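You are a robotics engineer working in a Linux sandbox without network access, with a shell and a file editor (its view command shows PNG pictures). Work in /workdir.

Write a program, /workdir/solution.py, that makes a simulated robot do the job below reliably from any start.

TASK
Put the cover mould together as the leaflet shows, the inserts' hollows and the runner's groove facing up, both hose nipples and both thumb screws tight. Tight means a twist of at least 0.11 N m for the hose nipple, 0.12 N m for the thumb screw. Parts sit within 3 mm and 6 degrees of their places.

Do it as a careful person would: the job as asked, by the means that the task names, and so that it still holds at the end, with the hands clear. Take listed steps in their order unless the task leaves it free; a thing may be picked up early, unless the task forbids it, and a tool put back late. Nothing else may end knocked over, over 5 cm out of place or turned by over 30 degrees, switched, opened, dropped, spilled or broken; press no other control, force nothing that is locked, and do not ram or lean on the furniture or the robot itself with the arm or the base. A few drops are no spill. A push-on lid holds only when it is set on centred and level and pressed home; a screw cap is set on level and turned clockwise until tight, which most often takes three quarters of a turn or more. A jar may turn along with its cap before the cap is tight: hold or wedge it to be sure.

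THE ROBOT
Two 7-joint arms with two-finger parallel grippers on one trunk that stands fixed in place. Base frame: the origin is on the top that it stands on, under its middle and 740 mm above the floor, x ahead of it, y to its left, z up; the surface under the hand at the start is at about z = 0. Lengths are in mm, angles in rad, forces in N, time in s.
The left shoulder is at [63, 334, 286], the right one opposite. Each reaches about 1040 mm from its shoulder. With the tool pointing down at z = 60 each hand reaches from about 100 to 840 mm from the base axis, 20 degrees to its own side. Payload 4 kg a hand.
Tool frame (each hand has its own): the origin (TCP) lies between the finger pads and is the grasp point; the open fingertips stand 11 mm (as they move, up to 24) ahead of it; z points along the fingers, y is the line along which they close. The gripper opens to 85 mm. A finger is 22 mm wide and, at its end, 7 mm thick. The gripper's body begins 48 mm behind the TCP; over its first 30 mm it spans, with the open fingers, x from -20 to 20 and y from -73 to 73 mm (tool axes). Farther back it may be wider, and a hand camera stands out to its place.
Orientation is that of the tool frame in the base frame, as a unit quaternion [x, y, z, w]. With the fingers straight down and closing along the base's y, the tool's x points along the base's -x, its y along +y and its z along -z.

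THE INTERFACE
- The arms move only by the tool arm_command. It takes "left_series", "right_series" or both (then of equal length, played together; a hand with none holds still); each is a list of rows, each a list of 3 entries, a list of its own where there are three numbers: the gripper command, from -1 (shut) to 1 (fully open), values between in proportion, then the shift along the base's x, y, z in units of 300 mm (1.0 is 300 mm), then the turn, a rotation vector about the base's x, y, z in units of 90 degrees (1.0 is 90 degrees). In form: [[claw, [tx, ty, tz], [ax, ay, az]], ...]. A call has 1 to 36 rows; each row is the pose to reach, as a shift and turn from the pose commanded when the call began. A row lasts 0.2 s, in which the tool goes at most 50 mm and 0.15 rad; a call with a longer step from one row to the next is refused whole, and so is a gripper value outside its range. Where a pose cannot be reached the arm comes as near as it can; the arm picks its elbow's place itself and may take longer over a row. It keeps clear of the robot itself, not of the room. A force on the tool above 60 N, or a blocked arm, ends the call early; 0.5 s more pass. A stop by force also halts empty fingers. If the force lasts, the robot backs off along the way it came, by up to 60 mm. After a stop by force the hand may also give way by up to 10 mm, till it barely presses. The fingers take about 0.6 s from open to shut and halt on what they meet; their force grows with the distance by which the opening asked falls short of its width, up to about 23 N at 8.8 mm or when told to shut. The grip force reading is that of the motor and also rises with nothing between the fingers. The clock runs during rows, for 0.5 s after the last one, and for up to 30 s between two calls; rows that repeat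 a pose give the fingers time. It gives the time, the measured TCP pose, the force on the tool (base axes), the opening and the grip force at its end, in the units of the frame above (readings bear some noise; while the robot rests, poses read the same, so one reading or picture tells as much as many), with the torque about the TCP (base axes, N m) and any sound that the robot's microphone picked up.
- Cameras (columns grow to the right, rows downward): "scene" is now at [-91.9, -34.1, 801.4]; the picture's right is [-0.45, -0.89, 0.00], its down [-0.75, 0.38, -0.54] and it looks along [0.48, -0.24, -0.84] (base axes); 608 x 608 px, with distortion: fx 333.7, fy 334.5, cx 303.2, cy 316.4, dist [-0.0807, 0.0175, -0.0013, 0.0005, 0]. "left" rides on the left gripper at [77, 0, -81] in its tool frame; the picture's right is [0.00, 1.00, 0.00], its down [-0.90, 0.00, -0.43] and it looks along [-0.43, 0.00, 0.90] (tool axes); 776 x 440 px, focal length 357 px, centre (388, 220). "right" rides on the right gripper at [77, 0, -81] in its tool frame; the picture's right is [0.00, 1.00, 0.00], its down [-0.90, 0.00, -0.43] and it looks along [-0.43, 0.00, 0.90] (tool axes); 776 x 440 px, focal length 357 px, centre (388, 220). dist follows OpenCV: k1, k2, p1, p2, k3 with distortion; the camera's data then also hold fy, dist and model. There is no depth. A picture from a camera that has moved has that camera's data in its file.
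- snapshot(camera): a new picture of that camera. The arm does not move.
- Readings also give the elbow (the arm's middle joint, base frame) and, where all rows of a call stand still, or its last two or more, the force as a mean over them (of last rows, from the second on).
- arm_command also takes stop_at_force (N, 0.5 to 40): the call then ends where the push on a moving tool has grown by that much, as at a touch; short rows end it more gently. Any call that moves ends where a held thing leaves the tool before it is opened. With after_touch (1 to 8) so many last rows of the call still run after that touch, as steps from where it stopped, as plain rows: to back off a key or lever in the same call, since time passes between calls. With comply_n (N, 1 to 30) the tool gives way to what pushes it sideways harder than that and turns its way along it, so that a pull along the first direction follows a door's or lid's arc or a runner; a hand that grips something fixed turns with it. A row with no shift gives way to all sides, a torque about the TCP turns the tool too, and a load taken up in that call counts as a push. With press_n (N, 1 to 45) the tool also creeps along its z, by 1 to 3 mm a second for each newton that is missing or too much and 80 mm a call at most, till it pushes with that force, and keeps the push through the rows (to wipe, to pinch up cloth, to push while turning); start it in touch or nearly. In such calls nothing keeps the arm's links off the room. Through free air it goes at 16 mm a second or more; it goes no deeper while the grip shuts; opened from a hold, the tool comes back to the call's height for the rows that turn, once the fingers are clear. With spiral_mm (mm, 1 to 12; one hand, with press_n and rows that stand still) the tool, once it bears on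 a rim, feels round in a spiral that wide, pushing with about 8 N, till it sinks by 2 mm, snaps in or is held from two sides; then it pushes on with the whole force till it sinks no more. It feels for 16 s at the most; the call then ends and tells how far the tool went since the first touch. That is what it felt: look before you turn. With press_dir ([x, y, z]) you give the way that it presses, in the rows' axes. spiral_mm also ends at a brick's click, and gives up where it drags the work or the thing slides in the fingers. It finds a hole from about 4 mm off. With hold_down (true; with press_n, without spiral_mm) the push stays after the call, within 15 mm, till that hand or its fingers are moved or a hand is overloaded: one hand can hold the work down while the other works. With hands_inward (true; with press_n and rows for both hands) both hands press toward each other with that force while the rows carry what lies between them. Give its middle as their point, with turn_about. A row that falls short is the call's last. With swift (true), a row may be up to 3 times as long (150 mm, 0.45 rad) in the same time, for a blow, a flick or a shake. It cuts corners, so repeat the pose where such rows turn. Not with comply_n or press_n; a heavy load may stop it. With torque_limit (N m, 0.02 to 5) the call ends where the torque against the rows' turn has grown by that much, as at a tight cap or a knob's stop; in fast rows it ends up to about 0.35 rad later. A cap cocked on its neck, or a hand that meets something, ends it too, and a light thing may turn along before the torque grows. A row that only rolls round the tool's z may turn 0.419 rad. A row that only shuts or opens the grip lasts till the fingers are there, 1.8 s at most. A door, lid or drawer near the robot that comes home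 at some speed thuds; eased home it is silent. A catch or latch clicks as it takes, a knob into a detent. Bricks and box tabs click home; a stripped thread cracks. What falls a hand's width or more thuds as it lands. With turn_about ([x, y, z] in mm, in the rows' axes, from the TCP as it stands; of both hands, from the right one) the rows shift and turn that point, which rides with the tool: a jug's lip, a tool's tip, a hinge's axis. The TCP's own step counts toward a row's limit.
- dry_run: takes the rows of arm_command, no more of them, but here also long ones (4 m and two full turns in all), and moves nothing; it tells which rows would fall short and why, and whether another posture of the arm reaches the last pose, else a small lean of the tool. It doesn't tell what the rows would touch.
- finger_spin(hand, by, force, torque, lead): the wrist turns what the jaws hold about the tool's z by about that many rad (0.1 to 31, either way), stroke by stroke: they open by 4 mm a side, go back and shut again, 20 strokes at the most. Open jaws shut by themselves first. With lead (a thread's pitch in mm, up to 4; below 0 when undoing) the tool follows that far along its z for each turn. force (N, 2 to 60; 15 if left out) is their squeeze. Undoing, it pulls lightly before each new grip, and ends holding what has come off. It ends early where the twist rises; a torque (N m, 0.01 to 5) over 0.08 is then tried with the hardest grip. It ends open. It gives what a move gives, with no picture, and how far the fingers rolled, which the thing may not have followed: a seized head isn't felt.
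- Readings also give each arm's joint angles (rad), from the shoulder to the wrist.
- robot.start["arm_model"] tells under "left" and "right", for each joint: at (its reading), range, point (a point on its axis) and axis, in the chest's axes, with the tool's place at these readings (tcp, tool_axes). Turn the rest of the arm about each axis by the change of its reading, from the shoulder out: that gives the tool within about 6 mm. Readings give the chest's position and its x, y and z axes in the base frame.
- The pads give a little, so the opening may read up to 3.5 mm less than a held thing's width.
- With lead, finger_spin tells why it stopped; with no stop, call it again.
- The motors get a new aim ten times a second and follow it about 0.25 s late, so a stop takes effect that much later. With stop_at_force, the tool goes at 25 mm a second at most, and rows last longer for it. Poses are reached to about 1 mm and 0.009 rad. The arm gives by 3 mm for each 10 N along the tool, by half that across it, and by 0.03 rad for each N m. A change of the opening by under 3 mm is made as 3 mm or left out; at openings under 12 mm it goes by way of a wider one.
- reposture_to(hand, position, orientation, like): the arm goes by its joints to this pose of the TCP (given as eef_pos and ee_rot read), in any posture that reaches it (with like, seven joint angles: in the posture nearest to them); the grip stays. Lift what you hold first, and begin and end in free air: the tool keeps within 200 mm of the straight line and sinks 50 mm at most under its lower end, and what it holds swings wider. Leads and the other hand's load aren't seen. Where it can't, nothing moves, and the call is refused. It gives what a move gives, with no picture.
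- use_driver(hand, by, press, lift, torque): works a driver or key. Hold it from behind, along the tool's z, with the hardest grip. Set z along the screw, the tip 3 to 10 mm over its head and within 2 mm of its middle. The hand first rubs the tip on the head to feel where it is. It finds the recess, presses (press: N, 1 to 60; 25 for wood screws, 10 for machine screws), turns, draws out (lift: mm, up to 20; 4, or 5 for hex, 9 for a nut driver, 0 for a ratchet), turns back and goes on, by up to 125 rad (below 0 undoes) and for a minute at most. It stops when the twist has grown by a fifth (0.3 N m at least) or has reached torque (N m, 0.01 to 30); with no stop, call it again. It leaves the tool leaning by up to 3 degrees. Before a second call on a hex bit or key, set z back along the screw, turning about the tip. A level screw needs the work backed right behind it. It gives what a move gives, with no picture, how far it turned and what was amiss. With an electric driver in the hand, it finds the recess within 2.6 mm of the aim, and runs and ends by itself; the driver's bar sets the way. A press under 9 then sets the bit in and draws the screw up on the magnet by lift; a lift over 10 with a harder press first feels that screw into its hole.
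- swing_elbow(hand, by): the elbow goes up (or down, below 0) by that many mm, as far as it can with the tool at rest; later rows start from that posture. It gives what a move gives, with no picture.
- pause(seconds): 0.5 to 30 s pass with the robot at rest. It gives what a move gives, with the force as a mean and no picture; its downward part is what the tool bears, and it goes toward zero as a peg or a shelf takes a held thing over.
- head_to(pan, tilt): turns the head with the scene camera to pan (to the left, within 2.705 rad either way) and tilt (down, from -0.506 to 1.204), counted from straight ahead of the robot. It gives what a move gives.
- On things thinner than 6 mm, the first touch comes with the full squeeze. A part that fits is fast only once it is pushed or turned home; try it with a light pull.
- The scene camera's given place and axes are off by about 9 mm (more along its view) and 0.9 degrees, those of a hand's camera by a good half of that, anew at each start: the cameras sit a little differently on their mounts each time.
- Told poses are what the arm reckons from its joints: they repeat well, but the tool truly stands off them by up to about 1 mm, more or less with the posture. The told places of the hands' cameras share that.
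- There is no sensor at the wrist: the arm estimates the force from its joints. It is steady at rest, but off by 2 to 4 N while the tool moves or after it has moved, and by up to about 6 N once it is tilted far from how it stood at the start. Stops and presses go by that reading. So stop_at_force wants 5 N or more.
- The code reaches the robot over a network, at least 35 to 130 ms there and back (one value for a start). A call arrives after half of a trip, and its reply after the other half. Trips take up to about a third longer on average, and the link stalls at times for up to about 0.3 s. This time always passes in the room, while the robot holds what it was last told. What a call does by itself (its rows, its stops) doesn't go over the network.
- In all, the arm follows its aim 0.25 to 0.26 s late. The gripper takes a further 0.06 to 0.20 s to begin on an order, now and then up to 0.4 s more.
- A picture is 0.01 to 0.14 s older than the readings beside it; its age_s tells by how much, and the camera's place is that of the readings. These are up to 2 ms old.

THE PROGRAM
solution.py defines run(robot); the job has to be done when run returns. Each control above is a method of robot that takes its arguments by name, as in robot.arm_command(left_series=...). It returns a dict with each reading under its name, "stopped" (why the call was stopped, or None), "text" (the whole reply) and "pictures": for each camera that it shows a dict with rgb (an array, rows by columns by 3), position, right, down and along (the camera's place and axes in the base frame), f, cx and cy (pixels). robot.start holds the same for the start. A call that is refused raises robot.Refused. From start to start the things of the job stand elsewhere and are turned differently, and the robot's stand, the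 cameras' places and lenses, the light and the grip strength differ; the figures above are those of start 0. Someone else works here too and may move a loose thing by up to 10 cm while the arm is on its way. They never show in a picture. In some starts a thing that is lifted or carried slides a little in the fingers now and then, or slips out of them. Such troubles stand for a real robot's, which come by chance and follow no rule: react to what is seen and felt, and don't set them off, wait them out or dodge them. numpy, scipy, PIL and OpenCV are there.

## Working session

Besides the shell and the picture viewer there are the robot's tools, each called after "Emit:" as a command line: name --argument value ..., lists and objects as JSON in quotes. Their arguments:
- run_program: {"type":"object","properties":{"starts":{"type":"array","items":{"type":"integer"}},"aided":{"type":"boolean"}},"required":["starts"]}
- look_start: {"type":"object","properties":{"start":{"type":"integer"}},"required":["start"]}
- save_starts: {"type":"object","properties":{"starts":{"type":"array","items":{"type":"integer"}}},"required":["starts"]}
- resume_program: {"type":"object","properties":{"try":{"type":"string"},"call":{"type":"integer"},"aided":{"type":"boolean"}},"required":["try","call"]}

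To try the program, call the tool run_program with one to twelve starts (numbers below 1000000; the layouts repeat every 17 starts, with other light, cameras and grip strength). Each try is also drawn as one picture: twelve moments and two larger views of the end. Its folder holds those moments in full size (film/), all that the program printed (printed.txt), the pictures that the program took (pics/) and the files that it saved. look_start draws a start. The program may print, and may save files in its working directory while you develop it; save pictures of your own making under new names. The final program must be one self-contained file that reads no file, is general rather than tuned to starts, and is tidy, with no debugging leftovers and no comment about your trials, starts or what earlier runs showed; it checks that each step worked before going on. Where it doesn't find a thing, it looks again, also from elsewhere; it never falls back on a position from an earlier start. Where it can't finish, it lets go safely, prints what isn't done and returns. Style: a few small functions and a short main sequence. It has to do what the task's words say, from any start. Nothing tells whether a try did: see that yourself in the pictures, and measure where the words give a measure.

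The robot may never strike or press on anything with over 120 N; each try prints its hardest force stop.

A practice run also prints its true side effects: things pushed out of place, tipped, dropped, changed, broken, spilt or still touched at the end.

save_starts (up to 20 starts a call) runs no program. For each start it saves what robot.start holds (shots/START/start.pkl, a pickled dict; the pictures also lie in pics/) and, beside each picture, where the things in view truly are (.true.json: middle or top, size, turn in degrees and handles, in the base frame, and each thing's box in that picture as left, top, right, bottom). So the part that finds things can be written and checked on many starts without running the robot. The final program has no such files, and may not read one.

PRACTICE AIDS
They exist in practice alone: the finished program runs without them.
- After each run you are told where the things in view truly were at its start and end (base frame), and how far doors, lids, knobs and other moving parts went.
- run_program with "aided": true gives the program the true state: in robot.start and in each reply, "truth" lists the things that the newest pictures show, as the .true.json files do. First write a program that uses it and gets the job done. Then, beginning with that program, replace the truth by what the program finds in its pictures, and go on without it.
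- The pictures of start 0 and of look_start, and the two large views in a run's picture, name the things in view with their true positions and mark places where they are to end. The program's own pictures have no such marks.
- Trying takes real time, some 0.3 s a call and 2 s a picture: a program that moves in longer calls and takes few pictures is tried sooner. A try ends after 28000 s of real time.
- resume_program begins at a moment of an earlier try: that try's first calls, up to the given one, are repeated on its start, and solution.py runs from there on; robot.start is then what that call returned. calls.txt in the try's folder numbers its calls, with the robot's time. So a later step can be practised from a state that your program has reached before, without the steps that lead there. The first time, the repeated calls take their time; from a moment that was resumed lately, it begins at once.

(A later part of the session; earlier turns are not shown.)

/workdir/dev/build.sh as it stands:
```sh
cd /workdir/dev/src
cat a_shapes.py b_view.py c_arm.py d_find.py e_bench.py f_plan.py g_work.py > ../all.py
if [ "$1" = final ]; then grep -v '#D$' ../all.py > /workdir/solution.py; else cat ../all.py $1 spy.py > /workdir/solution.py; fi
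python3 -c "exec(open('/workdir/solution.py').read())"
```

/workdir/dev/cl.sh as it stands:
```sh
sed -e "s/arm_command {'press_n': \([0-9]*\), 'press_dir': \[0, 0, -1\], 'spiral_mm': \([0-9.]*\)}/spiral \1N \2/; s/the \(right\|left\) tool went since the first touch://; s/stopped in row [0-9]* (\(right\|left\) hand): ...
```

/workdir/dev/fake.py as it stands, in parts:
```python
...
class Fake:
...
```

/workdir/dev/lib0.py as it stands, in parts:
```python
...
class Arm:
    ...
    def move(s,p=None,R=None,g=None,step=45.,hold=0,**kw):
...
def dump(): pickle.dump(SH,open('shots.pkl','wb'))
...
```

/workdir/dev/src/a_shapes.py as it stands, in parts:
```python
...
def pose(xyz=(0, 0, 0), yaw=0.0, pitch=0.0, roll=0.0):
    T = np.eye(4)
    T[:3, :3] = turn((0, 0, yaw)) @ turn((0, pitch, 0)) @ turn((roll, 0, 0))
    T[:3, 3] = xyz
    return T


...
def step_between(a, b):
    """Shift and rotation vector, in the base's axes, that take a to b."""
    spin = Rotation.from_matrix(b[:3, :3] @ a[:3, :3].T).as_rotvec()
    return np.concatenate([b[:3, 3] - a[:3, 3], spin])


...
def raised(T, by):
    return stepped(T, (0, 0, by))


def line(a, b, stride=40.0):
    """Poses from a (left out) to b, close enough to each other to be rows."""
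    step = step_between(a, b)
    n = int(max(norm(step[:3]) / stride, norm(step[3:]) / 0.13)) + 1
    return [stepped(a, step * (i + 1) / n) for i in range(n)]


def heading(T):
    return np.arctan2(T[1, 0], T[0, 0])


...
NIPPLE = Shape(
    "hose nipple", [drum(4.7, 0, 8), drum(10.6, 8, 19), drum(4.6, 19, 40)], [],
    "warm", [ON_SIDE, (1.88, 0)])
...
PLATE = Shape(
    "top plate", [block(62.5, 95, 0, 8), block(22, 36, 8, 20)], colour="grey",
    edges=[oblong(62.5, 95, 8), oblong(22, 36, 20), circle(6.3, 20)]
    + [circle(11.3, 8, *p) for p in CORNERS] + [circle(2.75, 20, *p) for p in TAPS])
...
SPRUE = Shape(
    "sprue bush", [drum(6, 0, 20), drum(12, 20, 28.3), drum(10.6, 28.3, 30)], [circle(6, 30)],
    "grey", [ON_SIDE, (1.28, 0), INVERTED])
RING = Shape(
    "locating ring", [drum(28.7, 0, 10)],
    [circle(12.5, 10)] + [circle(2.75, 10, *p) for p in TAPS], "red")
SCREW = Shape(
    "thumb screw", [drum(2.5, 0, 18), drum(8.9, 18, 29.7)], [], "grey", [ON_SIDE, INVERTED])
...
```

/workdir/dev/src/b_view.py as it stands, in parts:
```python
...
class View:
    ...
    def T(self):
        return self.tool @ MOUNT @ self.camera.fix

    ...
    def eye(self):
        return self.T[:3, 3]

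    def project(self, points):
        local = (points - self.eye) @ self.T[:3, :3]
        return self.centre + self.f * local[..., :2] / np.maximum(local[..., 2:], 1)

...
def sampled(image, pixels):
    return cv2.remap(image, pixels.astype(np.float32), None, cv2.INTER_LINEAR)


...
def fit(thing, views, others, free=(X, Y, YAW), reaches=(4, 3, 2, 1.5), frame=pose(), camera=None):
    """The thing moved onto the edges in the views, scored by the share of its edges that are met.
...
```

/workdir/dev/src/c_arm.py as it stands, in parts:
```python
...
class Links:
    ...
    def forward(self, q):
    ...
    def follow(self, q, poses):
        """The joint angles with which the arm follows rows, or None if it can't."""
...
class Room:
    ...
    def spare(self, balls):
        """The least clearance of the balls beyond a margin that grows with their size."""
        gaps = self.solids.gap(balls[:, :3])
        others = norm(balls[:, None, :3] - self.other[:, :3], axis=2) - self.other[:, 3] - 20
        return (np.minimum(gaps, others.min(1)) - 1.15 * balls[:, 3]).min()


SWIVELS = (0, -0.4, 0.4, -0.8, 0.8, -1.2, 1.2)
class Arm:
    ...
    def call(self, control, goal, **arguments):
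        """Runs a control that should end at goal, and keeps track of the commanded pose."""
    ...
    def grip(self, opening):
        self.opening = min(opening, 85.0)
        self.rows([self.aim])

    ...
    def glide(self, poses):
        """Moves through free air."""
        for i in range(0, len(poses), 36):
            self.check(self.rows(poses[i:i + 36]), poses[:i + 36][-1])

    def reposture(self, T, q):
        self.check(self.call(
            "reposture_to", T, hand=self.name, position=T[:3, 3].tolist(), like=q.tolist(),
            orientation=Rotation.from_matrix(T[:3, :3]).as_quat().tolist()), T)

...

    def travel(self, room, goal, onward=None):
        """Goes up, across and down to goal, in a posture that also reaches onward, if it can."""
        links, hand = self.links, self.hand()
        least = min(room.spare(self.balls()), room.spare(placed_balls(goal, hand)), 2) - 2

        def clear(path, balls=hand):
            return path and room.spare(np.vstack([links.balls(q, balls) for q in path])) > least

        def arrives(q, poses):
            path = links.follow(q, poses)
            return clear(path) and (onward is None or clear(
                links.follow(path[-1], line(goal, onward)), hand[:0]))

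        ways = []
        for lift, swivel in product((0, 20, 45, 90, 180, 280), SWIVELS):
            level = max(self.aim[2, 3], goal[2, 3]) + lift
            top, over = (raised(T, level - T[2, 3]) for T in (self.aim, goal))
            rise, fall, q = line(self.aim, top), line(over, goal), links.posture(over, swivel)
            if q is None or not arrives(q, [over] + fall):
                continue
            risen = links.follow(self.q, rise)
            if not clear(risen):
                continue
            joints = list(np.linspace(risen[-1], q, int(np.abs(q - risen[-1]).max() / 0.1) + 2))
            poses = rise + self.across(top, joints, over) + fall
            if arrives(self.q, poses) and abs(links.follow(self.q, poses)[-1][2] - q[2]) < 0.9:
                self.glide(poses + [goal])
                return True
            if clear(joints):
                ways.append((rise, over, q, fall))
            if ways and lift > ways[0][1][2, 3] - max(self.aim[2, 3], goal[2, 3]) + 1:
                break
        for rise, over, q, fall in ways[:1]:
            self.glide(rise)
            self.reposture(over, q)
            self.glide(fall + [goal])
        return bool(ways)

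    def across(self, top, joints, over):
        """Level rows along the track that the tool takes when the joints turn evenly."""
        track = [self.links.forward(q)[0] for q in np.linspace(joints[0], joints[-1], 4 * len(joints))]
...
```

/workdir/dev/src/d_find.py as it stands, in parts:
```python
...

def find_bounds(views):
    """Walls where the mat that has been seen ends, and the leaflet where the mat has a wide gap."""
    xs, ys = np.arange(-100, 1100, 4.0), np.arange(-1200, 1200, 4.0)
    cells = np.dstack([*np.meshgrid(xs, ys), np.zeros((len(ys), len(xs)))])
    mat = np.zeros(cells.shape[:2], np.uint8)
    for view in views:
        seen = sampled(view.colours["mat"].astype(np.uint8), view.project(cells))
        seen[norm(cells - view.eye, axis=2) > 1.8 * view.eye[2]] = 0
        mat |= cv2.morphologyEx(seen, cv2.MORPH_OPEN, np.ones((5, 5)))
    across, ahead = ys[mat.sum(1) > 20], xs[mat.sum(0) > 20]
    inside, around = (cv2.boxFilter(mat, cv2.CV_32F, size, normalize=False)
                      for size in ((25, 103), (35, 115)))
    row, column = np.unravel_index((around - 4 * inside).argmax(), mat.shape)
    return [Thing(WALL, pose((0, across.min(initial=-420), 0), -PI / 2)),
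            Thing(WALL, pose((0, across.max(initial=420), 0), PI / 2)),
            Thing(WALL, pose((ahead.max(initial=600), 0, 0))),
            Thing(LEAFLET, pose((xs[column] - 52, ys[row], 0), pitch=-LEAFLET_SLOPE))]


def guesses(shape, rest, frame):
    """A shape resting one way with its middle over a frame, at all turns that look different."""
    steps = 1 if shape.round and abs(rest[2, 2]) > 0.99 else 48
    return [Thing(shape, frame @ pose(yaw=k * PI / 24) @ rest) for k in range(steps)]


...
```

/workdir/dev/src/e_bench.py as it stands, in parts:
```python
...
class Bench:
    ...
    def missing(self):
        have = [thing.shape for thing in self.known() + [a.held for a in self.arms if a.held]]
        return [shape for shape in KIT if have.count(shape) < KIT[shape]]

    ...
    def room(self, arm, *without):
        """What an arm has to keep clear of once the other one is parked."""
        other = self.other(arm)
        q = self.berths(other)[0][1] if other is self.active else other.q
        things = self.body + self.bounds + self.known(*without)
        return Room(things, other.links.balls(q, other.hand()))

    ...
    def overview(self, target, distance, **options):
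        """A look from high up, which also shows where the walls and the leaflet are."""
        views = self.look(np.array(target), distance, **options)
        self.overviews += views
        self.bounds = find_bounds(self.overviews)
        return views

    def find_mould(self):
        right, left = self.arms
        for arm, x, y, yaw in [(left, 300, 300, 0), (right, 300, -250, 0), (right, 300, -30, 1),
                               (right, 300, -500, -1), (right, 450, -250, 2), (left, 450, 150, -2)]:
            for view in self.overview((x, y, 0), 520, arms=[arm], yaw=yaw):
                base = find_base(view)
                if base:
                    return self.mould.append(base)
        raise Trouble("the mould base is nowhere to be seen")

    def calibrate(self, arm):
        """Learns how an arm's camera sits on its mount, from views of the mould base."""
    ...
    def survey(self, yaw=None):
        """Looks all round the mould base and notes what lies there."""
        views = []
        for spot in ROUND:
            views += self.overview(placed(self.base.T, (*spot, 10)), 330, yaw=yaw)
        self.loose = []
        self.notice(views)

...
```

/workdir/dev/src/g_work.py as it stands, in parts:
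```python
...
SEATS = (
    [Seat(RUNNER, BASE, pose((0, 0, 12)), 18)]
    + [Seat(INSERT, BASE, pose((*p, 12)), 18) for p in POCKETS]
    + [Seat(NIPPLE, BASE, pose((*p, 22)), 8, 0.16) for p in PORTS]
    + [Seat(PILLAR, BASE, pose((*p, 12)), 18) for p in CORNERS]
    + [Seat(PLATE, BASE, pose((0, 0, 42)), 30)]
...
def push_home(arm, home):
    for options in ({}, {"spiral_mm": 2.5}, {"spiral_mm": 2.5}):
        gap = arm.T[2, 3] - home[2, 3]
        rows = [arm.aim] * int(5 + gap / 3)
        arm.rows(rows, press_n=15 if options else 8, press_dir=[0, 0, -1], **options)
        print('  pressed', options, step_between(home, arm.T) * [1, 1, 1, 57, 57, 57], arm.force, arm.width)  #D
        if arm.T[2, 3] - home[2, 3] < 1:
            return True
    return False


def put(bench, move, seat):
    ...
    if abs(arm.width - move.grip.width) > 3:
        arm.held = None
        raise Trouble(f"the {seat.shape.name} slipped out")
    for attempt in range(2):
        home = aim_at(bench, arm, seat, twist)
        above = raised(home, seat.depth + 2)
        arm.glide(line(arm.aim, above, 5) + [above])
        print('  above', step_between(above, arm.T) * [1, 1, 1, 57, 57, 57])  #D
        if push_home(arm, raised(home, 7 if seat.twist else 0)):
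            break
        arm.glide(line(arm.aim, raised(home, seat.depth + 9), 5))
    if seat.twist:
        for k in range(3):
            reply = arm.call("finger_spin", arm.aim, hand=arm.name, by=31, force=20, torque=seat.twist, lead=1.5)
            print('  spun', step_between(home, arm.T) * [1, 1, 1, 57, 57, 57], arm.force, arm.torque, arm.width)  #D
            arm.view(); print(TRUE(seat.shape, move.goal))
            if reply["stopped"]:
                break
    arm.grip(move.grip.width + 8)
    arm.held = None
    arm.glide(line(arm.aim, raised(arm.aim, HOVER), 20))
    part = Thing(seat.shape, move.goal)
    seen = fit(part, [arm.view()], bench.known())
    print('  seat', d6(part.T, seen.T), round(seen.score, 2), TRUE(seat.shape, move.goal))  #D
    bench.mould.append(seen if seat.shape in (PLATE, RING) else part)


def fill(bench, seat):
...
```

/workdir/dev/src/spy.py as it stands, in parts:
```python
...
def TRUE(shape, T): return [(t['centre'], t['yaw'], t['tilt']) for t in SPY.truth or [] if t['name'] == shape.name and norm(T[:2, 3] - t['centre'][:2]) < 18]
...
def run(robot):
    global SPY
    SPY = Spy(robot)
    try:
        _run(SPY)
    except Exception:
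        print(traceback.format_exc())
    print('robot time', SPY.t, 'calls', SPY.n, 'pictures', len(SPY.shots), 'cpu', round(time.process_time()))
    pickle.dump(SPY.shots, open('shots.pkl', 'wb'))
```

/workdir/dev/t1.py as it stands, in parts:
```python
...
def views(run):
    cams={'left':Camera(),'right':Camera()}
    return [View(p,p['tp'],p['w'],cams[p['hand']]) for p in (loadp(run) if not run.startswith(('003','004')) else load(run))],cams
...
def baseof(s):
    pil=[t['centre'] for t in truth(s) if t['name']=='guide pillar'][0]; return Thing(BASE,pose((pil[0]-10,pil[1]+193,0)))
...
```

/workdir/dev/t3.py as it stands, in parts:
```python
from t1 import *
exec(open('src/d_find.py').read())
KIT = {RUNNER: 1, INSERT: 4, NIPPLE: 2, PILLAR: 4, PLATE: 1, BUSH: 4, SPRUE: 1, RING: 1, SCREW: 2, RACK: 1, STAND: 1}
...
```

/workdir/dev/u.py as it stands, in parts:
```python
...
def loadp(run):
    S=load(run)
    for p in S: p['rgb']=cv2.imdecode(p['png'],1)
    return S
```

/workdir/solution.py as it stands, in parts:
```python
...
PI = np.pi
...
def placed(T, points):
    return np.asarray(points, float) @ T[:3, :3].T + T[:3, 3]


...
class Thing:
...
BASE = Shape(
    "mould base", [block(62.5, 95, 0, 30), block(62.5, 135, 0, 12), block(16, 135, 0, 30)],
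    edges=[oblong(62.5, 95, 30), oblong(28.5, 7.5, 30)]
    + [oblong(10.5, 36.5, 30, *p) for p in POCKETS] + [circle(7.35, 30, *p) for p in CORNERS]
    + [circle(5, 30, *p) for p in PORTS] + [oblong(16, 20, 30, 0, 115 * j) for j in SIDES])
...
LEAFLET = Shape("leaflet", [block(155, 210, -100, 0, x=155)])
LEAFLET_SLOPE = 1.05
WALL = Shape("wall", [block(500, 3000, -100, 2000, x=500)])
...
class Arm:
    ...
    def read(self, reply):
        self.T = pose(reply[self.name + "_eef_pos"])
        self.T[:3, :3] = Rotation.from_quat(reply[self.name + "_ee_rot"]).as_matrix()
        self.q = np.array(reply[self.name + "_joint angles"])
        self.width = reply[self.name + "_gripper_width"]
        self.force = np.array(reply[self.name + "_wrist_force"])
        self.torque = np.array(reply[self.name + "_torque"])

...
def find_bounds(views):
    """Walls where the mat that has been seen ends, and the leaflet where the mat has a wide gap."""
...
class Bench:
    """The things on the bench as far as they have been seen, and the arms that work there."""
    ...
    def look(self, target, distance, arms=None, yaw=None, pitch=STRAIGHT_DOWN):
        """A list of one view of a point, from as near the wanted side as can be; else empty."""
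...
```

```bash
cd /workdir/dev; cat > t4.py <<'E'
from t1 import *
for run in ('007_start12','007_start0','007_start7','007_start10'):
    S=loadp(run); V,c=views(run); b=baseof(int(run.split('start')[1]))
    if run.endswith('12'):
      for p,v in list(zip(S,V))[:10]: print(p['n'],p['hand'],p['tp']-b.T[:3,3],v.tool[:3,0],v.tool[:3,2])
    R=[v for v in V if v.camera is c['right']]
    for sel in (R[1:6],R[:15],R[:21]):
        c['right'].fix=np.eye(4)
        b2=fit(b,sel,[],reaches=(14,10,8,6,4,3,2,2,1.5),camera=c['right']); print(len(sel),b2.T[:3,3]-b.T[:3,3],round(heading(b2.T)*57,2),round(b2.score,2),step_between(pose(),c['right'].fix)*[1,1,1,57,57,57])
E
python3 t4.py; sh cl.sh ../runs/007_start0/printed.txt | grep -A14 -E "== (hose|guide pillar)" | grep -v above| cut -c1-190 | head -75
```

```text
3 left [-187.8  707.2  328.7] [-0.64  0.64 -0.43] [ 0.3 -0.3 -0.9]
7 right [ -7.5 -27.2 422.4] [-0.9   0.38  0.22] [-0.2   0.09 -0.98]
9 right [ 15.3 -10.9 262.8] [-0.9   0.38  0.22] [-0.2   0.08 -0.98]
12 right [  2.4 104.1 173.5] [ 0.   -0.98  0.22] [-0.   -0.22 -0.98]
14 right [-44.4 104.5 214.1] [ 0.3  -0.73  0.61] [ 0.23 -0.57 -0.79]
16 right [194.  58. 234.] [-0.35 -0.83  0.43] [-0.17 -0.39 -0.9 ]
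18 right [ 231.6 -216.   234. ] [-0.64 -0.64  0.43] [-0.3 -0.3 -0.9]
20 right [  66.2 -234.7  233.9] [-0.84 -0.35  0.43] [-0.39 -0.17 -0.9 ]
22 right [-113.7 -233.   233.8] [-0.84 -0.35  0.43] [-0.4  -0.16 -0.9 ]
24 right [-136.     2.1  240.2] [ 1. -0.  0.] [ 0.  0. -1.]
5 [-0.57 -0.07 -0.  ] 0.11 0.93 [ 0.18 -3.15  6.42  0.03  0.4  -0.27]
15 [-0.39 -0.   -0.  ] 0.03 0.88 [-1.29 -2.19  7.31  0.2   0.65 -0.22]
21 [-0.35  0.01 -0.  ] 0.04 0.87 [-1.51 -2.28  7.39  0.18  0.68 -0.22]
5 [-0.13  1.07  0.  ] 0.48 0.92 [-0.6  -1.41  2.14 -0.27 -0.48 -0.63]
15 [-0.14  1.13 -0.  ] 0.3 0.81 [-1.02 -1.62  2.03 -0.35 -0.43 -0.38]
21 [-0.04  1.38 -0.  ] 0.27 0.77 [-0.66 -1.03  1.97 -0.24 -0.48 -0.29]
5 [ 0.14 -0.09  0.  ] -0.12 0.96 [-2.75 -0.91  1.65  0.46  0.31  0.5 ]
14 [ 0.15 -0.06  0.  ] -0.03 0.96 [-2.56 -1.16  1.66  0.4   0.29  0.39]
14 [ 0.15 -0.06  0.  ] -0.03 0.96 [-2.56 -1.16  1.66  0.4   0.29  0.39]
5 [-1.04 -0.04 -0.  ] 0.0 0.97 [ 0.12  1.84 -7.67 -0.1   0.5   0.25]
14 [-1.05 -0.1  -0.  ] 0.08 0.92 [ 0.51  2.18 -7.67  0.01  0.42  0.1 ]
14 [-1.05 -0.1  -0.  ] 0.08 0.92 [ 0.51  2.18 -7.67  0.01  0.42  0.1 ]
== hose nipple right [ 192.43 -186.85 20. ] lean 0.20 w 21.2 # 110
 pre [-1. -1.91 0 0 0 0 ] 0.62
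 hand [-0.63 0.86 0.01] 0.59 [ 1.42 0.94 -1.54 -0.97] 0.65 w 22.0 [(array([-0.89, 0.64, 0.18]), 1)]
 hand [0.42 0.83 4.25] 0.59 [ 1.33 0.98 -1.36 -1.13] 0.65 w 22.0 [(array([-1.22, -0.07, 0.52]), 1)]
 host [ 0.43 -0.21 0 0 0. -0.06] 0.97 164
 pressed {} [ 0.11 0.55 -2.51 -0.15 -0.16 -0.09] [-0.2 0.5 4.5] 22.0
 #121 finger_spin {'hand': 'right', 'by': 31, 'force': 20, 'torque': 0.16, 'lead': 1.5} 66.3s ['fingers rolled: 17.977', 'strokes: 6']
 spun [ 0.11 1.25 3.89 0.01 10.1 48.35] [-0.6 0.4 0.9] [-0.17 -0.17 0.19] 32.8
[([300.0, -341.0, 43.0], 88.0, 0)]
 #123 finger_spin {'hand': 'right', 'by': 31, 'force': 20, 'torque': 0.16, 'lead': 1.5} 36.2s ['fingers rolled: 1.693', 'strokes: 3', 'stopped: the grip shut on nothing']
 spun [ -0.09 0.65 11.29 1.46 -34.31 -169.9 ] [-0.1 -0.3 0.6] [ 0.09 -0.27 0.02] 10.0
[([300.0, -341.0, 43.0], 41.0, 0)]
 seat [-0.09 -0.71 0 0. 0 0 ] 0.69 [([300.0, -341.0, 43.0], 41.0, 0)]
== hose nipple right [ 169.43 -605.62 20. ] lean 0.60 w 21.2 # 127
 pre [ 0.78 -1.44 0 0. 0 0. ] 0.58
 hand [ 0.05 0.86 -0.06] 0.56 [-1.41 0.83 1.41 1.59] 0.68 w 21.6 [(array([-2.88, -0.52, 1.97]), 0)]
 hand [ 0.11 0.82 -0.45] 0.59 [-1.66 0.81 1.67 1.31] 0.68 w 21.6 [(array([-0.65, 0.93, 1.81]), 1)]
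 host [ 0.69 0.29 0 0. 0 0.05] 0.76 110
 pressed {} [ 0.66 0 2.04 -0.03 0.14 -0.09] [-3.7 -1.3 6.6] 21.6
 #138 spiral 15N 2.5 10.5s [' [0.6, -2.6, -4.6]', 'SANK']
 pressed sp [ 1.16 -2.8 -2.46 0.69 -0.07 -0.49] [-2.3 -0.6 1.8] 21.6
 #139 finger_spin {'hand': 'right', 'by': 31, 'force': 20, 'torque': 0.16, 'lead': 1.5} 12.6s ['fingers rolled: 0.227', 'strokes: 2', 'stopped: the twist at the wrist rose to the torque aske
 spun [ 3.16 -3.9 7.74 -7.43 13.4 -23.65] [-2.5 -0.5 -0.3] [ 0.12 -0.54 -0.26] 33.2
[([300.0, -99.0, 46.0], -145.0, 0)]
 seat [-1.31 -0.19 0 0 0 0 ] 0.47 [([300.0, -99.0, 46.0], -145.0, 0)]
== guide pillar right [ 312.3 -461.06 34. ] lean 0.20 w 14 # 143
 pre [-1.58 -1.34 0 0. 0 0 ] 0.99
 hand [-0.28 0.62 -5.05] 0.86 [-0.75 1.08 0.41 -0.25] 0.74 w 14.0 [(array([-0.27, 0.96, 0.06]), 0)]
 #150 arm_command {} 2.1s ['heard: thud', 'the held thing left the tool']
TROUBLE the held thing left the tool
== guide pillar right [ 311.25 -560.96 34. ] lean 0.20 w 14 # 152
 pre [ 0.15 -2.07 0 0. 0 0. ] 0.9
 hand [-0.45 0.65 -5.13] 0.88 [-0.32 1.2 -0.09 -0.05] 0.77 w 14.0 [(array([-1.1 , -0.57, 0.22]), 0)]
 hand [ 0.1 -0.41 -1.85] 0.24 [-1.44 -0.26 0.35 -2.26] 0.25 w 13.6 [(array([-4.58, -0.05, 10.12]), 16)]
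 host [ 0.57 0.41 0 0. 0 -0.13] 0.91 162
 pressed {} [ 1.07 1.02 24.09 -0.01 -0.07 0.1 ] [0.4 1.7 8.2] 13.6
 #163 spiral 15N 2.5 7.5s [' [2.8, -2.8, -31.3]', 'SANK']
 pressed sp [ 3.67 -1.88 -7.31 -3.2 -1.9 1.35] [ 0.4 -0.1 3.3] 13.6
 seat [-1.52 -0.35 0 0. 0 0 ] 0.12 []
 ? [ 260. -377.] 755 2 [('cavity insert', 0.32), ('guide pillar*', 0.31), ('thumb screw', 0.26)]
 ? [ 465. -337.] 370 3 [('stand', 0.38), ('guide bush*', 0.22), ('runner bar*', 0.21)]
== guide pillar right [ 311.51 -411.97 34. ] lean 0.00 w 14 # 184
 pre [-1.19 -0.9 0 0 0 0 ] 0.98
 hand [-0.21 1.11 0 ] 0.88 [-1.18 1.1 0.78 -0.4 ] 0.91 w 14.0 [(array([-0.3 , 0.36, 0 ]), 0)]
 hand [-0.34 1.02 -0.01] 0.7 [0.25 0.58 0.23 1.61] 0.78 w 14.0 [(array([ 1.43, 0.56, -0.41]), 1)]
 host [-0.08 0.17 0 0. 0 -0.17] 0.88 177
 pressed {} [-0.46 0.2 9.2 0.1 -0.06 0.1 ] [-0.7 0.3 0.5] 14.0
 #197 spiral 15N 2.5 17.8s [' [0.6, 0.6, -1.3]']
 pressed sp [ 0.44 1. -1.4 -0.11 0.72 0.61] [-8.3 -3.1 9.3] 13.6
 seat [ 0.25 0.21 0 0 0 0 ] 0.91 [([254.0, -142.0, 42.0], -115.0, 0)]
== guide pillar right [ 312.6 -512.28 34. ] lean 0.00 w 14 # 200
 pre [-1.34 -0.69 0 0 0 0 ] 0.93
 hand [-0.48 0.78 0 ] 0.96 [ 0.17 0.75 -0.42 0.45] 0.92 w 14.0 [(array([-1.04, 1.33, -0.01]), 0)]
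 hand [-0.53 0.93 0 ] 0.76 [-0.09 0.94 0.14 1.15] 0.85 w 14.0 [(array([-0.42, -0.49, 0.1 ]), 1)]
 host [ 0.53 -0.06 0 0 0 -0.1 ] 0.94 182
 pressed {} [ 0.61 -0.15 7. 0.21 0.14 0.28] [-0.2 -1.1 0.1] 14.0
 #211 spiral 15N 2.5 17.5s [' [0.6, -0.3, -1.4]']
 pressed sp [ 1.51 -0.45 -1.7 0.28 0.49 -1.04] [-8.5 2.3 8.3] 13.6
 seat [ 0.47 0.23 0 0 0 0 ] 0.89 [([346.0, -298.0, 42.0], 65.0, 0)]
 ? [ 461. -346.] 928 2 [('stand', 0.45), ('runner bar*', 0.29), ('guide bush*', 0.17)]
 ? [ 259. -378.] 762 2 [('cavity insert*', 0.46), ('guide pillar*', 0.39), ('sprue bush*', 0.3)]
== guide pillar right [ 308.28 -464.74 34. ] lean 0.00 w 14 # 232
 pre [-7.82 0.96 0 0 0 0 ] 0.14
 ? [ 262. -377.] 829 1 [('cavity insert', 0.41), ('sprue bush*', 0.25), ('thumb screw*', 0.17)]
TROUBLE the guide pillar is no longer where it was
== guide pillar right [ 308.58 -462.36 34. ] lean 0.00 w 14 # 238
 pre [-7.36 3.02 0 0 0 0 ] 0.13
 ? [ 261. -377.] 817 1 [('guide pillar*', 0.54), ('cavity insert', 0.49), ('sprue bush*', 0.22)]
TROUBLE the guide pillar is no longer where it was
== guide pillar right [ 308.71 -462.14 34. ] lean 0.00 w 14 # 244
 pre [-7.07 3.3 0 0 0 0 ] 0.11
 ? [ 261. -377.] 810 1 [('guide pillar*', 0.54), ('cavity insert', 0.4), ('sprue bush*', 0.25)]
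TROUBLE the guide pillar is no longer where it was
== guide pillar right [ 308.61 -462.28 34. ] lean 0.00 w 14 # 250
 pre [-7.15 3.46 0 0 0 0 ] 0.17
```

```bash
cd /workdir/dev; cat > k4.py <<'E'
import sys,types,numpy as np
from fake import Fake
S=types.ModuleType('S'); sys.modules['S']=S; exec(open('/workdir/solution.py').read(),S.__dict__); globals().update({k:v for k,v in S.__dict__.items() if k[0]!='_'})
r=Fake(12,S); b=Bench(r); B=pose((300,-220,0)); b.mould=[Thing(BASE,B)]
b.bounds=[Thing(LEAFLET,B@pose((244,0,0),pitch=-LEAFLET_SLOPE)),Thing(WALL,B@pose((0,-416,0),yaw=-PI/2)),Thing(WALL,B@pose((436,0,0)))]
R,L=b.arms
print(R.links.limits.T,R.links.lengths)
b.look(np.array([300,300,0]),520,[L],0); b.look(np.array([300,-250,0]),520,[R],0); print(L.q,L.T[:3,3])
for x, y, distance, yaw, pitch in [(0, 0, 330, 0, .44), (0, 80, 240, 1.6, 0.22),(0, -80, 190, -1.6, 0), (50, 0, 170, -0.3, 0),(0, -60, 170, 1.9, 0)]:
    print(b.look(placed(B,(x,y,30)),distance,[R],yaw,pitch),R.T[:3,3]-B[:3,3],R.q)
import t1
V,c=t1.views('007_start12')
for n in (1,2,3,6,9): print([w.T[:2,3] for w in find_bounds(V[:n])])
E
python3 k4.py
```

```text
[[-3.05 -2.2  -3.05  0.03 -3.05 -2.04 -3.05]
 [ 3.05  2.2   3.05  2.53  3.05  2.04  3.05]] [420.82 314.36 309.5 ]
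[-0.4  -0.32  1.02  2.01 -0.09  1.55 -0.98] [112.31 487.69 328.57]
[<S.View object at 0x7f6a46d53390>] [ 46.8  -46.8  253.83] [-0.28  0.28 -0.25  1.83 -0.23  1.38  2.47]
[<S.View object at 0x7f6a46c468b0>] [ -0.   107.11 173.14] [ 0.96  0.33  0.12  1.97  0.13  1.02 -2.49]
[<S.View object at 0x7f6a46c468b0>] [ -0.   -92.25 128.34] [-0.07  0.17 -0.15  2.39  0.05  0.58  1.45]
[<S.View object at 0x7f6a46d81b50>] [ 67.62  -7.3  109.43] [-0.    0.4  -0.41  2.17  0.27  0.61  2.15]
[<S.View object at 0x7f6a46d8df20>] [ -7.3  -42.38 109.43] [ 0.81  0.25  0.64  2.44 -0.3   0.52 -1.1 ]
[array([   0., -420.]), array([  0., 504.]), array([600.,   0.]), array([244., 572.])]
[array([   0., -648.]), array([  0., 504.]), array([736.,   0.]), array([ 236., -412.])]
[array([   0., -652.]), array([  0., 504.]), array([736.,   0.]), array([ 236., -412.])]
[array([   0., -652.]), array([  0., 504.]), array([736.,   0.]), array([ 236., -412.])]
[array([   0., -652.]), array([  0., 504.]), array([744.,   0.]), array([ 556., -224.])]
```

```bash
cd /workdir/dev; python3 - <<'E'
s=open('src/c_arm.py').read()
a=s.index('    def travel('); 
s=s[:a]+'''    def travel(self, room, goal, onward=None):
        """Goes to goal in a posture that also reaches onward; False if there is no clear way."""
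        shoulder = pose((*self.links.shoulder[:2], 0))
        hubs = [[shoulder @ pose(yaw=a) @ pose((340, 0, 300), pitch=PI)] for a in (0, 0.6, -0.6)]
        for via in [[], *hubs]:
            legs, start, q = [], self.aim, self.q
            for stop in via + [goal]:
                way = self.route(room, start, q, stop, onward if stop is goal else None)
                if not way:
                    break
                legs, start, q = legs + way[0], stop, way[1]
            else:
                for poses, posture in legs:
                    self.glide(poses) if posture is None else self.reposture(poses[0], posture)
                return True
        return False

    def route(self, room, start, q, goal, onward):
        """The legs of a low, clear way up, across and down, and its last posture; or None."""
        links, hand, by_joints = self.links, self.hand(), None

        def clear(path, least, balls=hand):
            if not path:
                return False
            balls = np.array([links.balls(posture, balls) for posture in path])
            between = [balls[:-1] + share * np.diff(balls, axis=0) for share in (1 / 3, 2 / 3)]
            return all(room.spare(b.reshape(-1, 4)) > least for b in [balls, *between] if len(b))

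        def landing(posture):
            path = links.follow(posture, fall)
            beyond = path and links.follow(path[-1], line(goal, goal if onward is None else onward))
            return path[-1] if clear(path, -3) and clear(beyond, -3, hand[:0]) else None

        now = min(room.spare(links.balls(q, hand)), 0)
        for lift in (0, 20, 45, 70, 110, 170, 240, 320):
            level = min(start[2, 3], goal[2, 3]) + lift
            top, over = (raised(T, max(level - T[2, 3], 0)) for T in (start, goal))
            rise, fall = line(start, top) + [top], [over] + line(over, goal) + [goal]
            risen = links.follow(q, rise)
            for swivel in SWIVELS if clear(risen, now - 3) else ():
                posture = links.posture(over, swivel)
                if posture is None or landing(posture) is None:
                    continue
                joints = np.linspace(risen[-1], posture, int(np.abs(posture - risen[-1]).max() / 0.06) + 2)
                poses = self.across(top, joints, over)
                path = links.follow(risen[-1], poses)
                if clear(path, -3) and abs(path[-1][2] - posture[2]) < 0.9 and landing(path[-1]) is not None:
                    return [(rise + poses + fall, None)], landing(path[-1])
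                if not by_joints and clear(list(joints), -3):
                    by_joints = [(rise, None), ([over], posture), (fall, None)], landing(posture)
            if by_joints and lift >= 110:
                break
        return by_joints

    def across(self, top, joints, over):
        """Rows with an even slope along the track that the tool takes when the joints turn evenly."""
        poses, last = [top], top
        for share in np.linspace(0, 1, 3 * len(joints))[1:]:
            T = self.links.forward(joints[0] + share * (joints[-1] - joints[0]))[0]
            T[2, 3] = top[2, 3] + share * (over[2, 3] - top[2, 3])
            if len(line(poses[-1], T)) > 1:
                poses += line(poses[-1], last)
            last = T
        return poses[1:] + line(poses[-1], over)
'''
open('src/c_arm.py','w').write(s)
s=open('src/d_find.py').read()
a=s.index('def find_bounds'); b=s.index('def guesses')
s=s[:a]+'''def find_bounds(views, bases):
    """Walls where the mat ends as far as it has been seen, and the leaflet behind the mould base."""
    xs, ys = np.arange(-100, 1100, 4.0), np.arange(-1200, 1200, 4.0)
    cells = np.dstack([*np.meshgrid(xs, ys), np.zeros((len(ys), len(xs)))])
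    mat = np.zeros(cells.shape[:2], np.uint8)
    for view in views:
        seen = sampled(view.colours["mat"].astype(np.uint8), view.project(cells))
        seen[norm(cells - view.eye, axis=2) > 1.8 * view.eye[2]] = 0
        mat |= cv2.morphologyEx(seen, cv2.MORPH_OPEN, np.ones((5, 5)))
    across, ahead = ys[mat.sum(1) > 20], xs[mat.sum(0) > 20]
    bounds = [Thing(WALL, pose((0, across.min(initial=-420), 0), -PI / 2)),
              Thing(WALL, pose((0, across.max(initial=600), 0), PI / 2)),
              Thing(WALL, pose((ahead.max(initial=600), 0, 0)))]
    for base in bases:
        inside, around = (cv2.boxFilter(mat, cv2.CV_32F, size, normalize=False)
                          for size in ((25, 103), (35, 115)))
        gap = np.where(xs > base.T[0, 3] + 150, around - 4 * inside, -1e9)
        row, column = np.unravel_index(gap.argmax(), gap.shape)
        bounds.append(Thing(LEAFLET, pose((xs[column] - 58, ys[row], 0), pitch=-LEAFLET_SLOPE)))
    return bounds


'''+s[b:]
open('src/d_find.py','w').write(s)
s=open('src/e_bench.py').read()
s=s.replace("find_bounds(self.overviews)","find_bounds(self.overviews, self.mould[:1])")
s=s.replace('''                    return self.mould.append(base)
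''','''                    self.mould, self.bounds = [base], find_bounds(self.overviews, [base])
                    return
''')
open('src/e_bench.py','w').write(s)
s=open('src/spy.py').read()
s=s.replace("def d6(",'''import builtins, re
_log = []
def print(*a):
    t = ' '.join(str(x) for x in a)
    for p, q in [(r"the (right|left) tool went since the first touch:", ''), (r"stopped in row \\d+ \\((right|left) hand\\): ", ''), ('it sank and bears again, or is held from two sides', 'SANK'), ('; the commanded pose is now the measured one', ''), (r", 'press_dir': \\[0, 0, -1\\]", ''), (r'(?<=\\S) +', ' '), (r'-?\\b0\\.(?=[ \\]])', '0'), ('array', '')]: t = re.sub(p, q, t)
    _log.append(t)
def d6(''')
s=s.replace("        print(traceback.format_exc())","        print(traceback.format_exc()); builtins.print(traceback.format_exc()[-600:])")
s=s.replace("    pickle.dump(","    open('log.txt', 'w').write('\\n'.join(_log) + '\\n')\n    pickle.dump(")
open('src/spy.py','w').write(s)
E
cat > t5.py <<'E'
from t1 import *
exec(open('src/d_find.py').read())
for run in ['007_start0','007_start7','007_start10','007_start12']+[f'005_start{s}' for s in (1,2,3,4,5,8,9,16)]:
    V,c=views(run); V=V[:15]; b0=baseof(int(run.split('start')[1]))
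    e=[w.T[:2,3]-b0.T[:2,3] for w in find_bounds(V[:2],[b0])]
    b=fit(b0,[v for v in V if v.camera is c['right']],[],reaches=(10,8,6,4,3,2,2,1.5),camera=c['right'])
    f=[w.T[:2,3]-b0.T[:2,3] for w in find_bounds(V,[b0])]
    print(run,e[0][1],e[3],'|',f[0][1],f[1][1]+b0.T[1,3],f[2][0],f[3])
E
python3 t5.py
```

```text
007_start0 -408.0 [230.   0.] | -412.0 600.0 436.0 [242.   8.]
007_start7 -400.0 [242.   0.] | -416.0 976.0 432.0 [238.  -4.]
007_start10 -400.0 [234.   4.] | -416.0 988.0 432.0 [238.   0.]
007_start12 -428.0 [238.  12.] | -416.0 600.0 432.0 [238.  -4.]
005_start1 -408.0 [242.   0.] | -412.0 600.0 436.0 [238.  -4.]
005_start2 -412.0 [238.  -4.] | -416.0 600.0 436.0 [238.  -4.]
005_start3 -418.0 [234.  10.] | -414.0 600.0 432.0 [238.  -2.]
005_start4 -412.0 [236.   8.] | -412.0 600.0 434.0 [236.  -4.]
005_start5 -416.0 [234. -20.] | -412.0 600.0 432.0 [238.  -4.]
005_start8 -408.0 [238.  20.] | -416.0 600.0 436.0 [238.  -4.]
005_start9 -416.0 [234. -12.] | -416.0 644.0 436.0 [238.  -4.]
005_start16 -416.0 [238. -16.] | -412.0 600.0 440.0 [238.  -4.]
```

```bash
cd /workdir/dev; python3 - <<'E'
s=open('src/g_work.py').read()
a=s.index("        for k in range(3):\n            reply = arm.call(\"finger_spin\""); b=s.index("    arm.grip(move.grip.width + 8)")
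s=s[:a]+"        tighten(bench, arm, move, seat, home)\n"+s[b:]
s=s.replace("raised(home, 7 if seat.twist else 0)","raised(home, 5 if seat.twist else 0)").replace("int(5 + gap / 3)","int(6 + gap / 1.5)")
open('src/g_work.py','w').write(s)
E
cat > src/x2.py <<'E'

def rest(arm):
    r=arm.robot.pause(seconds=0.6); arm.read(r); return arm.torque[2], arm.force
def spin(arm,by,**o):
    n=int(abs(by)/o.pop('step',.3))+1
    P=[arm.aim@pose(yaw=by*(i+1)/n) for i in range(n)]
    claw=arm.opening/42.5-1
    rows=[[claw,[0,0,0],(arm.aim[:3,2]*by*(i+1)/n*2/PI).tolist()] for i in range(n)]
    return arm.call('arm_command',P[-1],**{arm.name+'_series':rows},**o)
CNT=[0]
def tighten(bench, arm, move, seat, home):
    CNT[0]+=1; w=move.grip.width
    if CNT[0]%2==0:
        for k in range(4):
            reply = arm.call("finger_spin", arm.aim, hand=arm.name, by=31, force=15, torque=seat.twist, lead=1.25)
            arm.view(); print('  spun', step_between(home, arm.T)[:3], arm.force, arm.torque, arm.width, TRUE(seat.shape, move.goal))
            if reply['stopped']: break
    for k in range(12 if CNT[0]%2 else 3):
        arm.grip(w+8); spin(arm,-2.0-arm.q[6]*SG); t0,f0=rest(arm)
        arm.grip(0); t1,f1=rest(arm); q0=arm.q[6]; h0=heading(arm.T)
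        r=spin(arm,4,step=.2,press_n=4,**({'torque_limit':.2} if k<9 else {})); t2,f2=rest(arm); w2=arm.width; d=step_between(home,arm.T)[:3]
        arm.grip(w+8); t3,f3=rest(arm); arm.view()
        print('  stroke',k,'q7',q0,arm.q[6],'turned %.0f'%np.degrees((h0-heading(arm.T))%(2*PI)),'tz',t0,t1,t2,t3,'F',f2-f3,'w',w2,d,TRUE(seat.shape,move.goal))
SG=1
def run(robot):
    global SG
    bench = Bench(robot); R=bench.arms[0]
    SG=np.sign(R.links.forward(R.q)[2][6]@R.T[:3,2]); print('SG',SG)
    bench.find_mould(); bench.calibrate(R); bench.survey()
    print('missing', [s.name for s in bench.missing()])
    p=[t for t in bench.loose if t.shape is PLATE][0]; bench.loose.remove(p); bench.mould.append(p)
    for seat in SEATS:
        if seat.shape in (NIPPLE,SPRUE,RING,SCREW): fill(bench, seat)
E
sh build.sh x2.py
```

```text
(no output)
```

Emit:
run_program --starts '[7,10]' --aided true

```text
start 7: the program ran to its end; ended at 635 s after 314 calls; force stops 0; side effects: none; picture: runs/008_start7/film.png
truly, at the start (base frame, mm): runner bar middle [256.0, 289.0, 15.0], turned 76.0 degrees; cavity insert middle [484.0, 261.0, 15.0], turned -140.0 degrees; cavity insert middle [362.0, 361.0, 15.0], turned -165.0 degrees; cavity insert middle [343.0, 196.0, 15.0], turned -179.0 degrees; cavity insert middle [189.0, 373.0, 15.0], turned 142.0 degrees; guide pillar middle [310.0, -213.0, 34.0], turned -90.0 degrees; guide pillar middle [310.0, -263.0, 34.0], turned -90.0 degrees; guide pillar middle [310.0, -313.0, 34.0], turned -90.0 degrees; guide pillar middle [310.0, -363.0, 34.0], turned -90.0 degrees; top plate middle [448.0, -10.0, 10.0], turned -90.0 degrees; guide bush middle [379.0, -253.0, 9.0], turned 60.0 degrees; guide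 bush middle [335.0, -416.0, 9.0], turned -91.0 degrees; guide bush middle [100.0, -71.0, 9.0], turned -119.0 degrees; guide bush middle [447.0, -202.0, 9.0], turned -18.0 degrees; sprue bush middle [475.0, -328.0, 15.0], turned 107.0 degrees; locating ring middle [546.0, -291.0, 5.0], turned 21.0 degrees
truly, at the end (base frame, mm): runner bar middle [256.0, 289.0, 15.0], turned 76.0 degrees; cavity insert middle [484.0, 261.0, 15.0], turned -140.0 degrees; cavity insert middle [362.0, 361.0, 15.0], turned -165.0 degrees; cavity insert middle [343.0, 196.0, 15.0], turned -179.0 degrees; cavity insert middle [189.0, 373.0, 15.0], turned 142.0 degrees; guide pillar middle [310.0, -213.0, 34.0], turned -90.0 degrees; guide pillar middle [310.0, -263.0, 34.0], turned -90.0 degrees; guide pillar middle [310.0, -313.0, 34.0], turned -90.0 degrees; guide pillar middle [310.0, -363.0, 34.0], turned -90.0 degrees; top plate middle [448.0, -10.0, 10.0], turned -90.0 degrees; guide bush middle [379.0, -253.0, 9.0], turned 60.0 degrees; guide bush middle [335.0, -416.0, 9.0], turned -91.0 degrees; guide bush middle [100.0, -71.0, 9.0], turned -119.0 degrees; guide bush middle [447.0, -202.0, 9.0], turned -18.0 degrees; sprue bush middle [448.0, -10.0, 15.0], turned -140.0 degrees; locating ring middle [448.0, -9.0, 25.0], turned 90.0 degrees
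Traceback (most recent call last):
  File "solution.py", line 1232, in run
    _run(SPY)
    ~~~~^^^^^
  File "solution.py", line 1190, in run
    if seat.shape in (NIPPLE,SPRUE,RING,SCREW): fill(bench, seat)
                                                ~~~~^^^^^^^^^^^^^
  File "solution.py", line 1133, in fill
    move = parts and plan(bench, parts, host_of(bench, seat).T @ seat.spot)
                                        ~~~~~~~^^^^^^^^^^^^^
  File "solution.py", line 1046, in host_of
    return next(thing for thing in bench.mould if thing.shape is seat.host)
StopIteration

start 10: the program ran to its end; ended at 977 s after 485 calls; force stops 0; side effects: none; picture: runs/008_start10/film.png
truly, at the start (base frame, mm): runner bar middle [541.0, 254.0, 15.0], turned 51.0 degrees; cavity insert middle [319.0, 264.0, 15.0], turned -137.0 degrees; cavity insert middle [475.0, 149.0, 15.0], turned 19.0 degrees; cavity insert middle [414.0, 356.0, 15.0], turned -123.0 degrees; cavity insert middle [66.0, 147.0, 15.0], turned 86.0 degrees; guide pillar middle [310.0, -213.0, 34.0], turned -90.0 degrees; guide pillar middle [310.0, -263.0, 34.0], turned -90.0 degrees; guide pillar middle [310.0, -313.0, 34.0], turned -90.0 degrees; guide pillar middle [310.0, -363.0, 34.0], turned -90.0 degrees; top plate middle [453.0, 17.0, 10.0], turned -91.0 degrees; guide bush middle [510.0, -117.0, 9.0], turned 99.0 degrees; guide bush middle [379.0, -226.0, 9.0], turned 163.0 degrees; guide bush middle [431.0, -384.0, 9.0], turned -155.0 degrees; guide bush middle [492.0, -176.0, 9.0], turned -85.0 degrees; sprue bush middle [126.0, 11.0, 15.0], turned 136.0 degrees; locating ring middle [545.0, -282.0, 5.0], turned -175.0 degrees
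truly, at the end (base frame, mm): runner bar middle [541.0, 254.0, 15.0], turned 51.0 degrees; cavity insert middle [319.0, 264.0, 15.0], turned -137.0 degrees; cavity insert middle [475.0, 149.0, 15.0], turned 19.0 degrees; cavity insert middle [414.0, 356.0, 15.0], turned -123.0 degrees; cavity insert middle [66.0, 147.0, 15.0], turned 86.0 degrees; guide pillar middle [310.0, -213.0, 34.0], turned -90.0 degrees; guide pillar middle [310.0, -263.0, 34.0], turned -90.0 degrees; guide pillar middle [310.0, -313.0, 34.0], turned -90.0 degrees; guide pillar middle [310.0, -363.0, 34.0], turned -90.0 degrees; top plate middle [453.0, 16.0, 10.0], turned -93.0 degrees; guide bush middle [510.0, -117.0, 9.0], turned 99.0 degrees; guide bush middle [379.0, -226.0, 9.0], turned 163.0 degrees; guide bush middle [431.0, -384.0, 9.0], turned -155.0 degrees; guide bush middle [492.0, -176.0, 9.0], turned -85.0 degrees; sprue bush middle [453.0, 16.0, 15.0], turned -106.0 degrees; locating ring middle [453.0, 17.0, 25.0], turned -94.0 degrees
```

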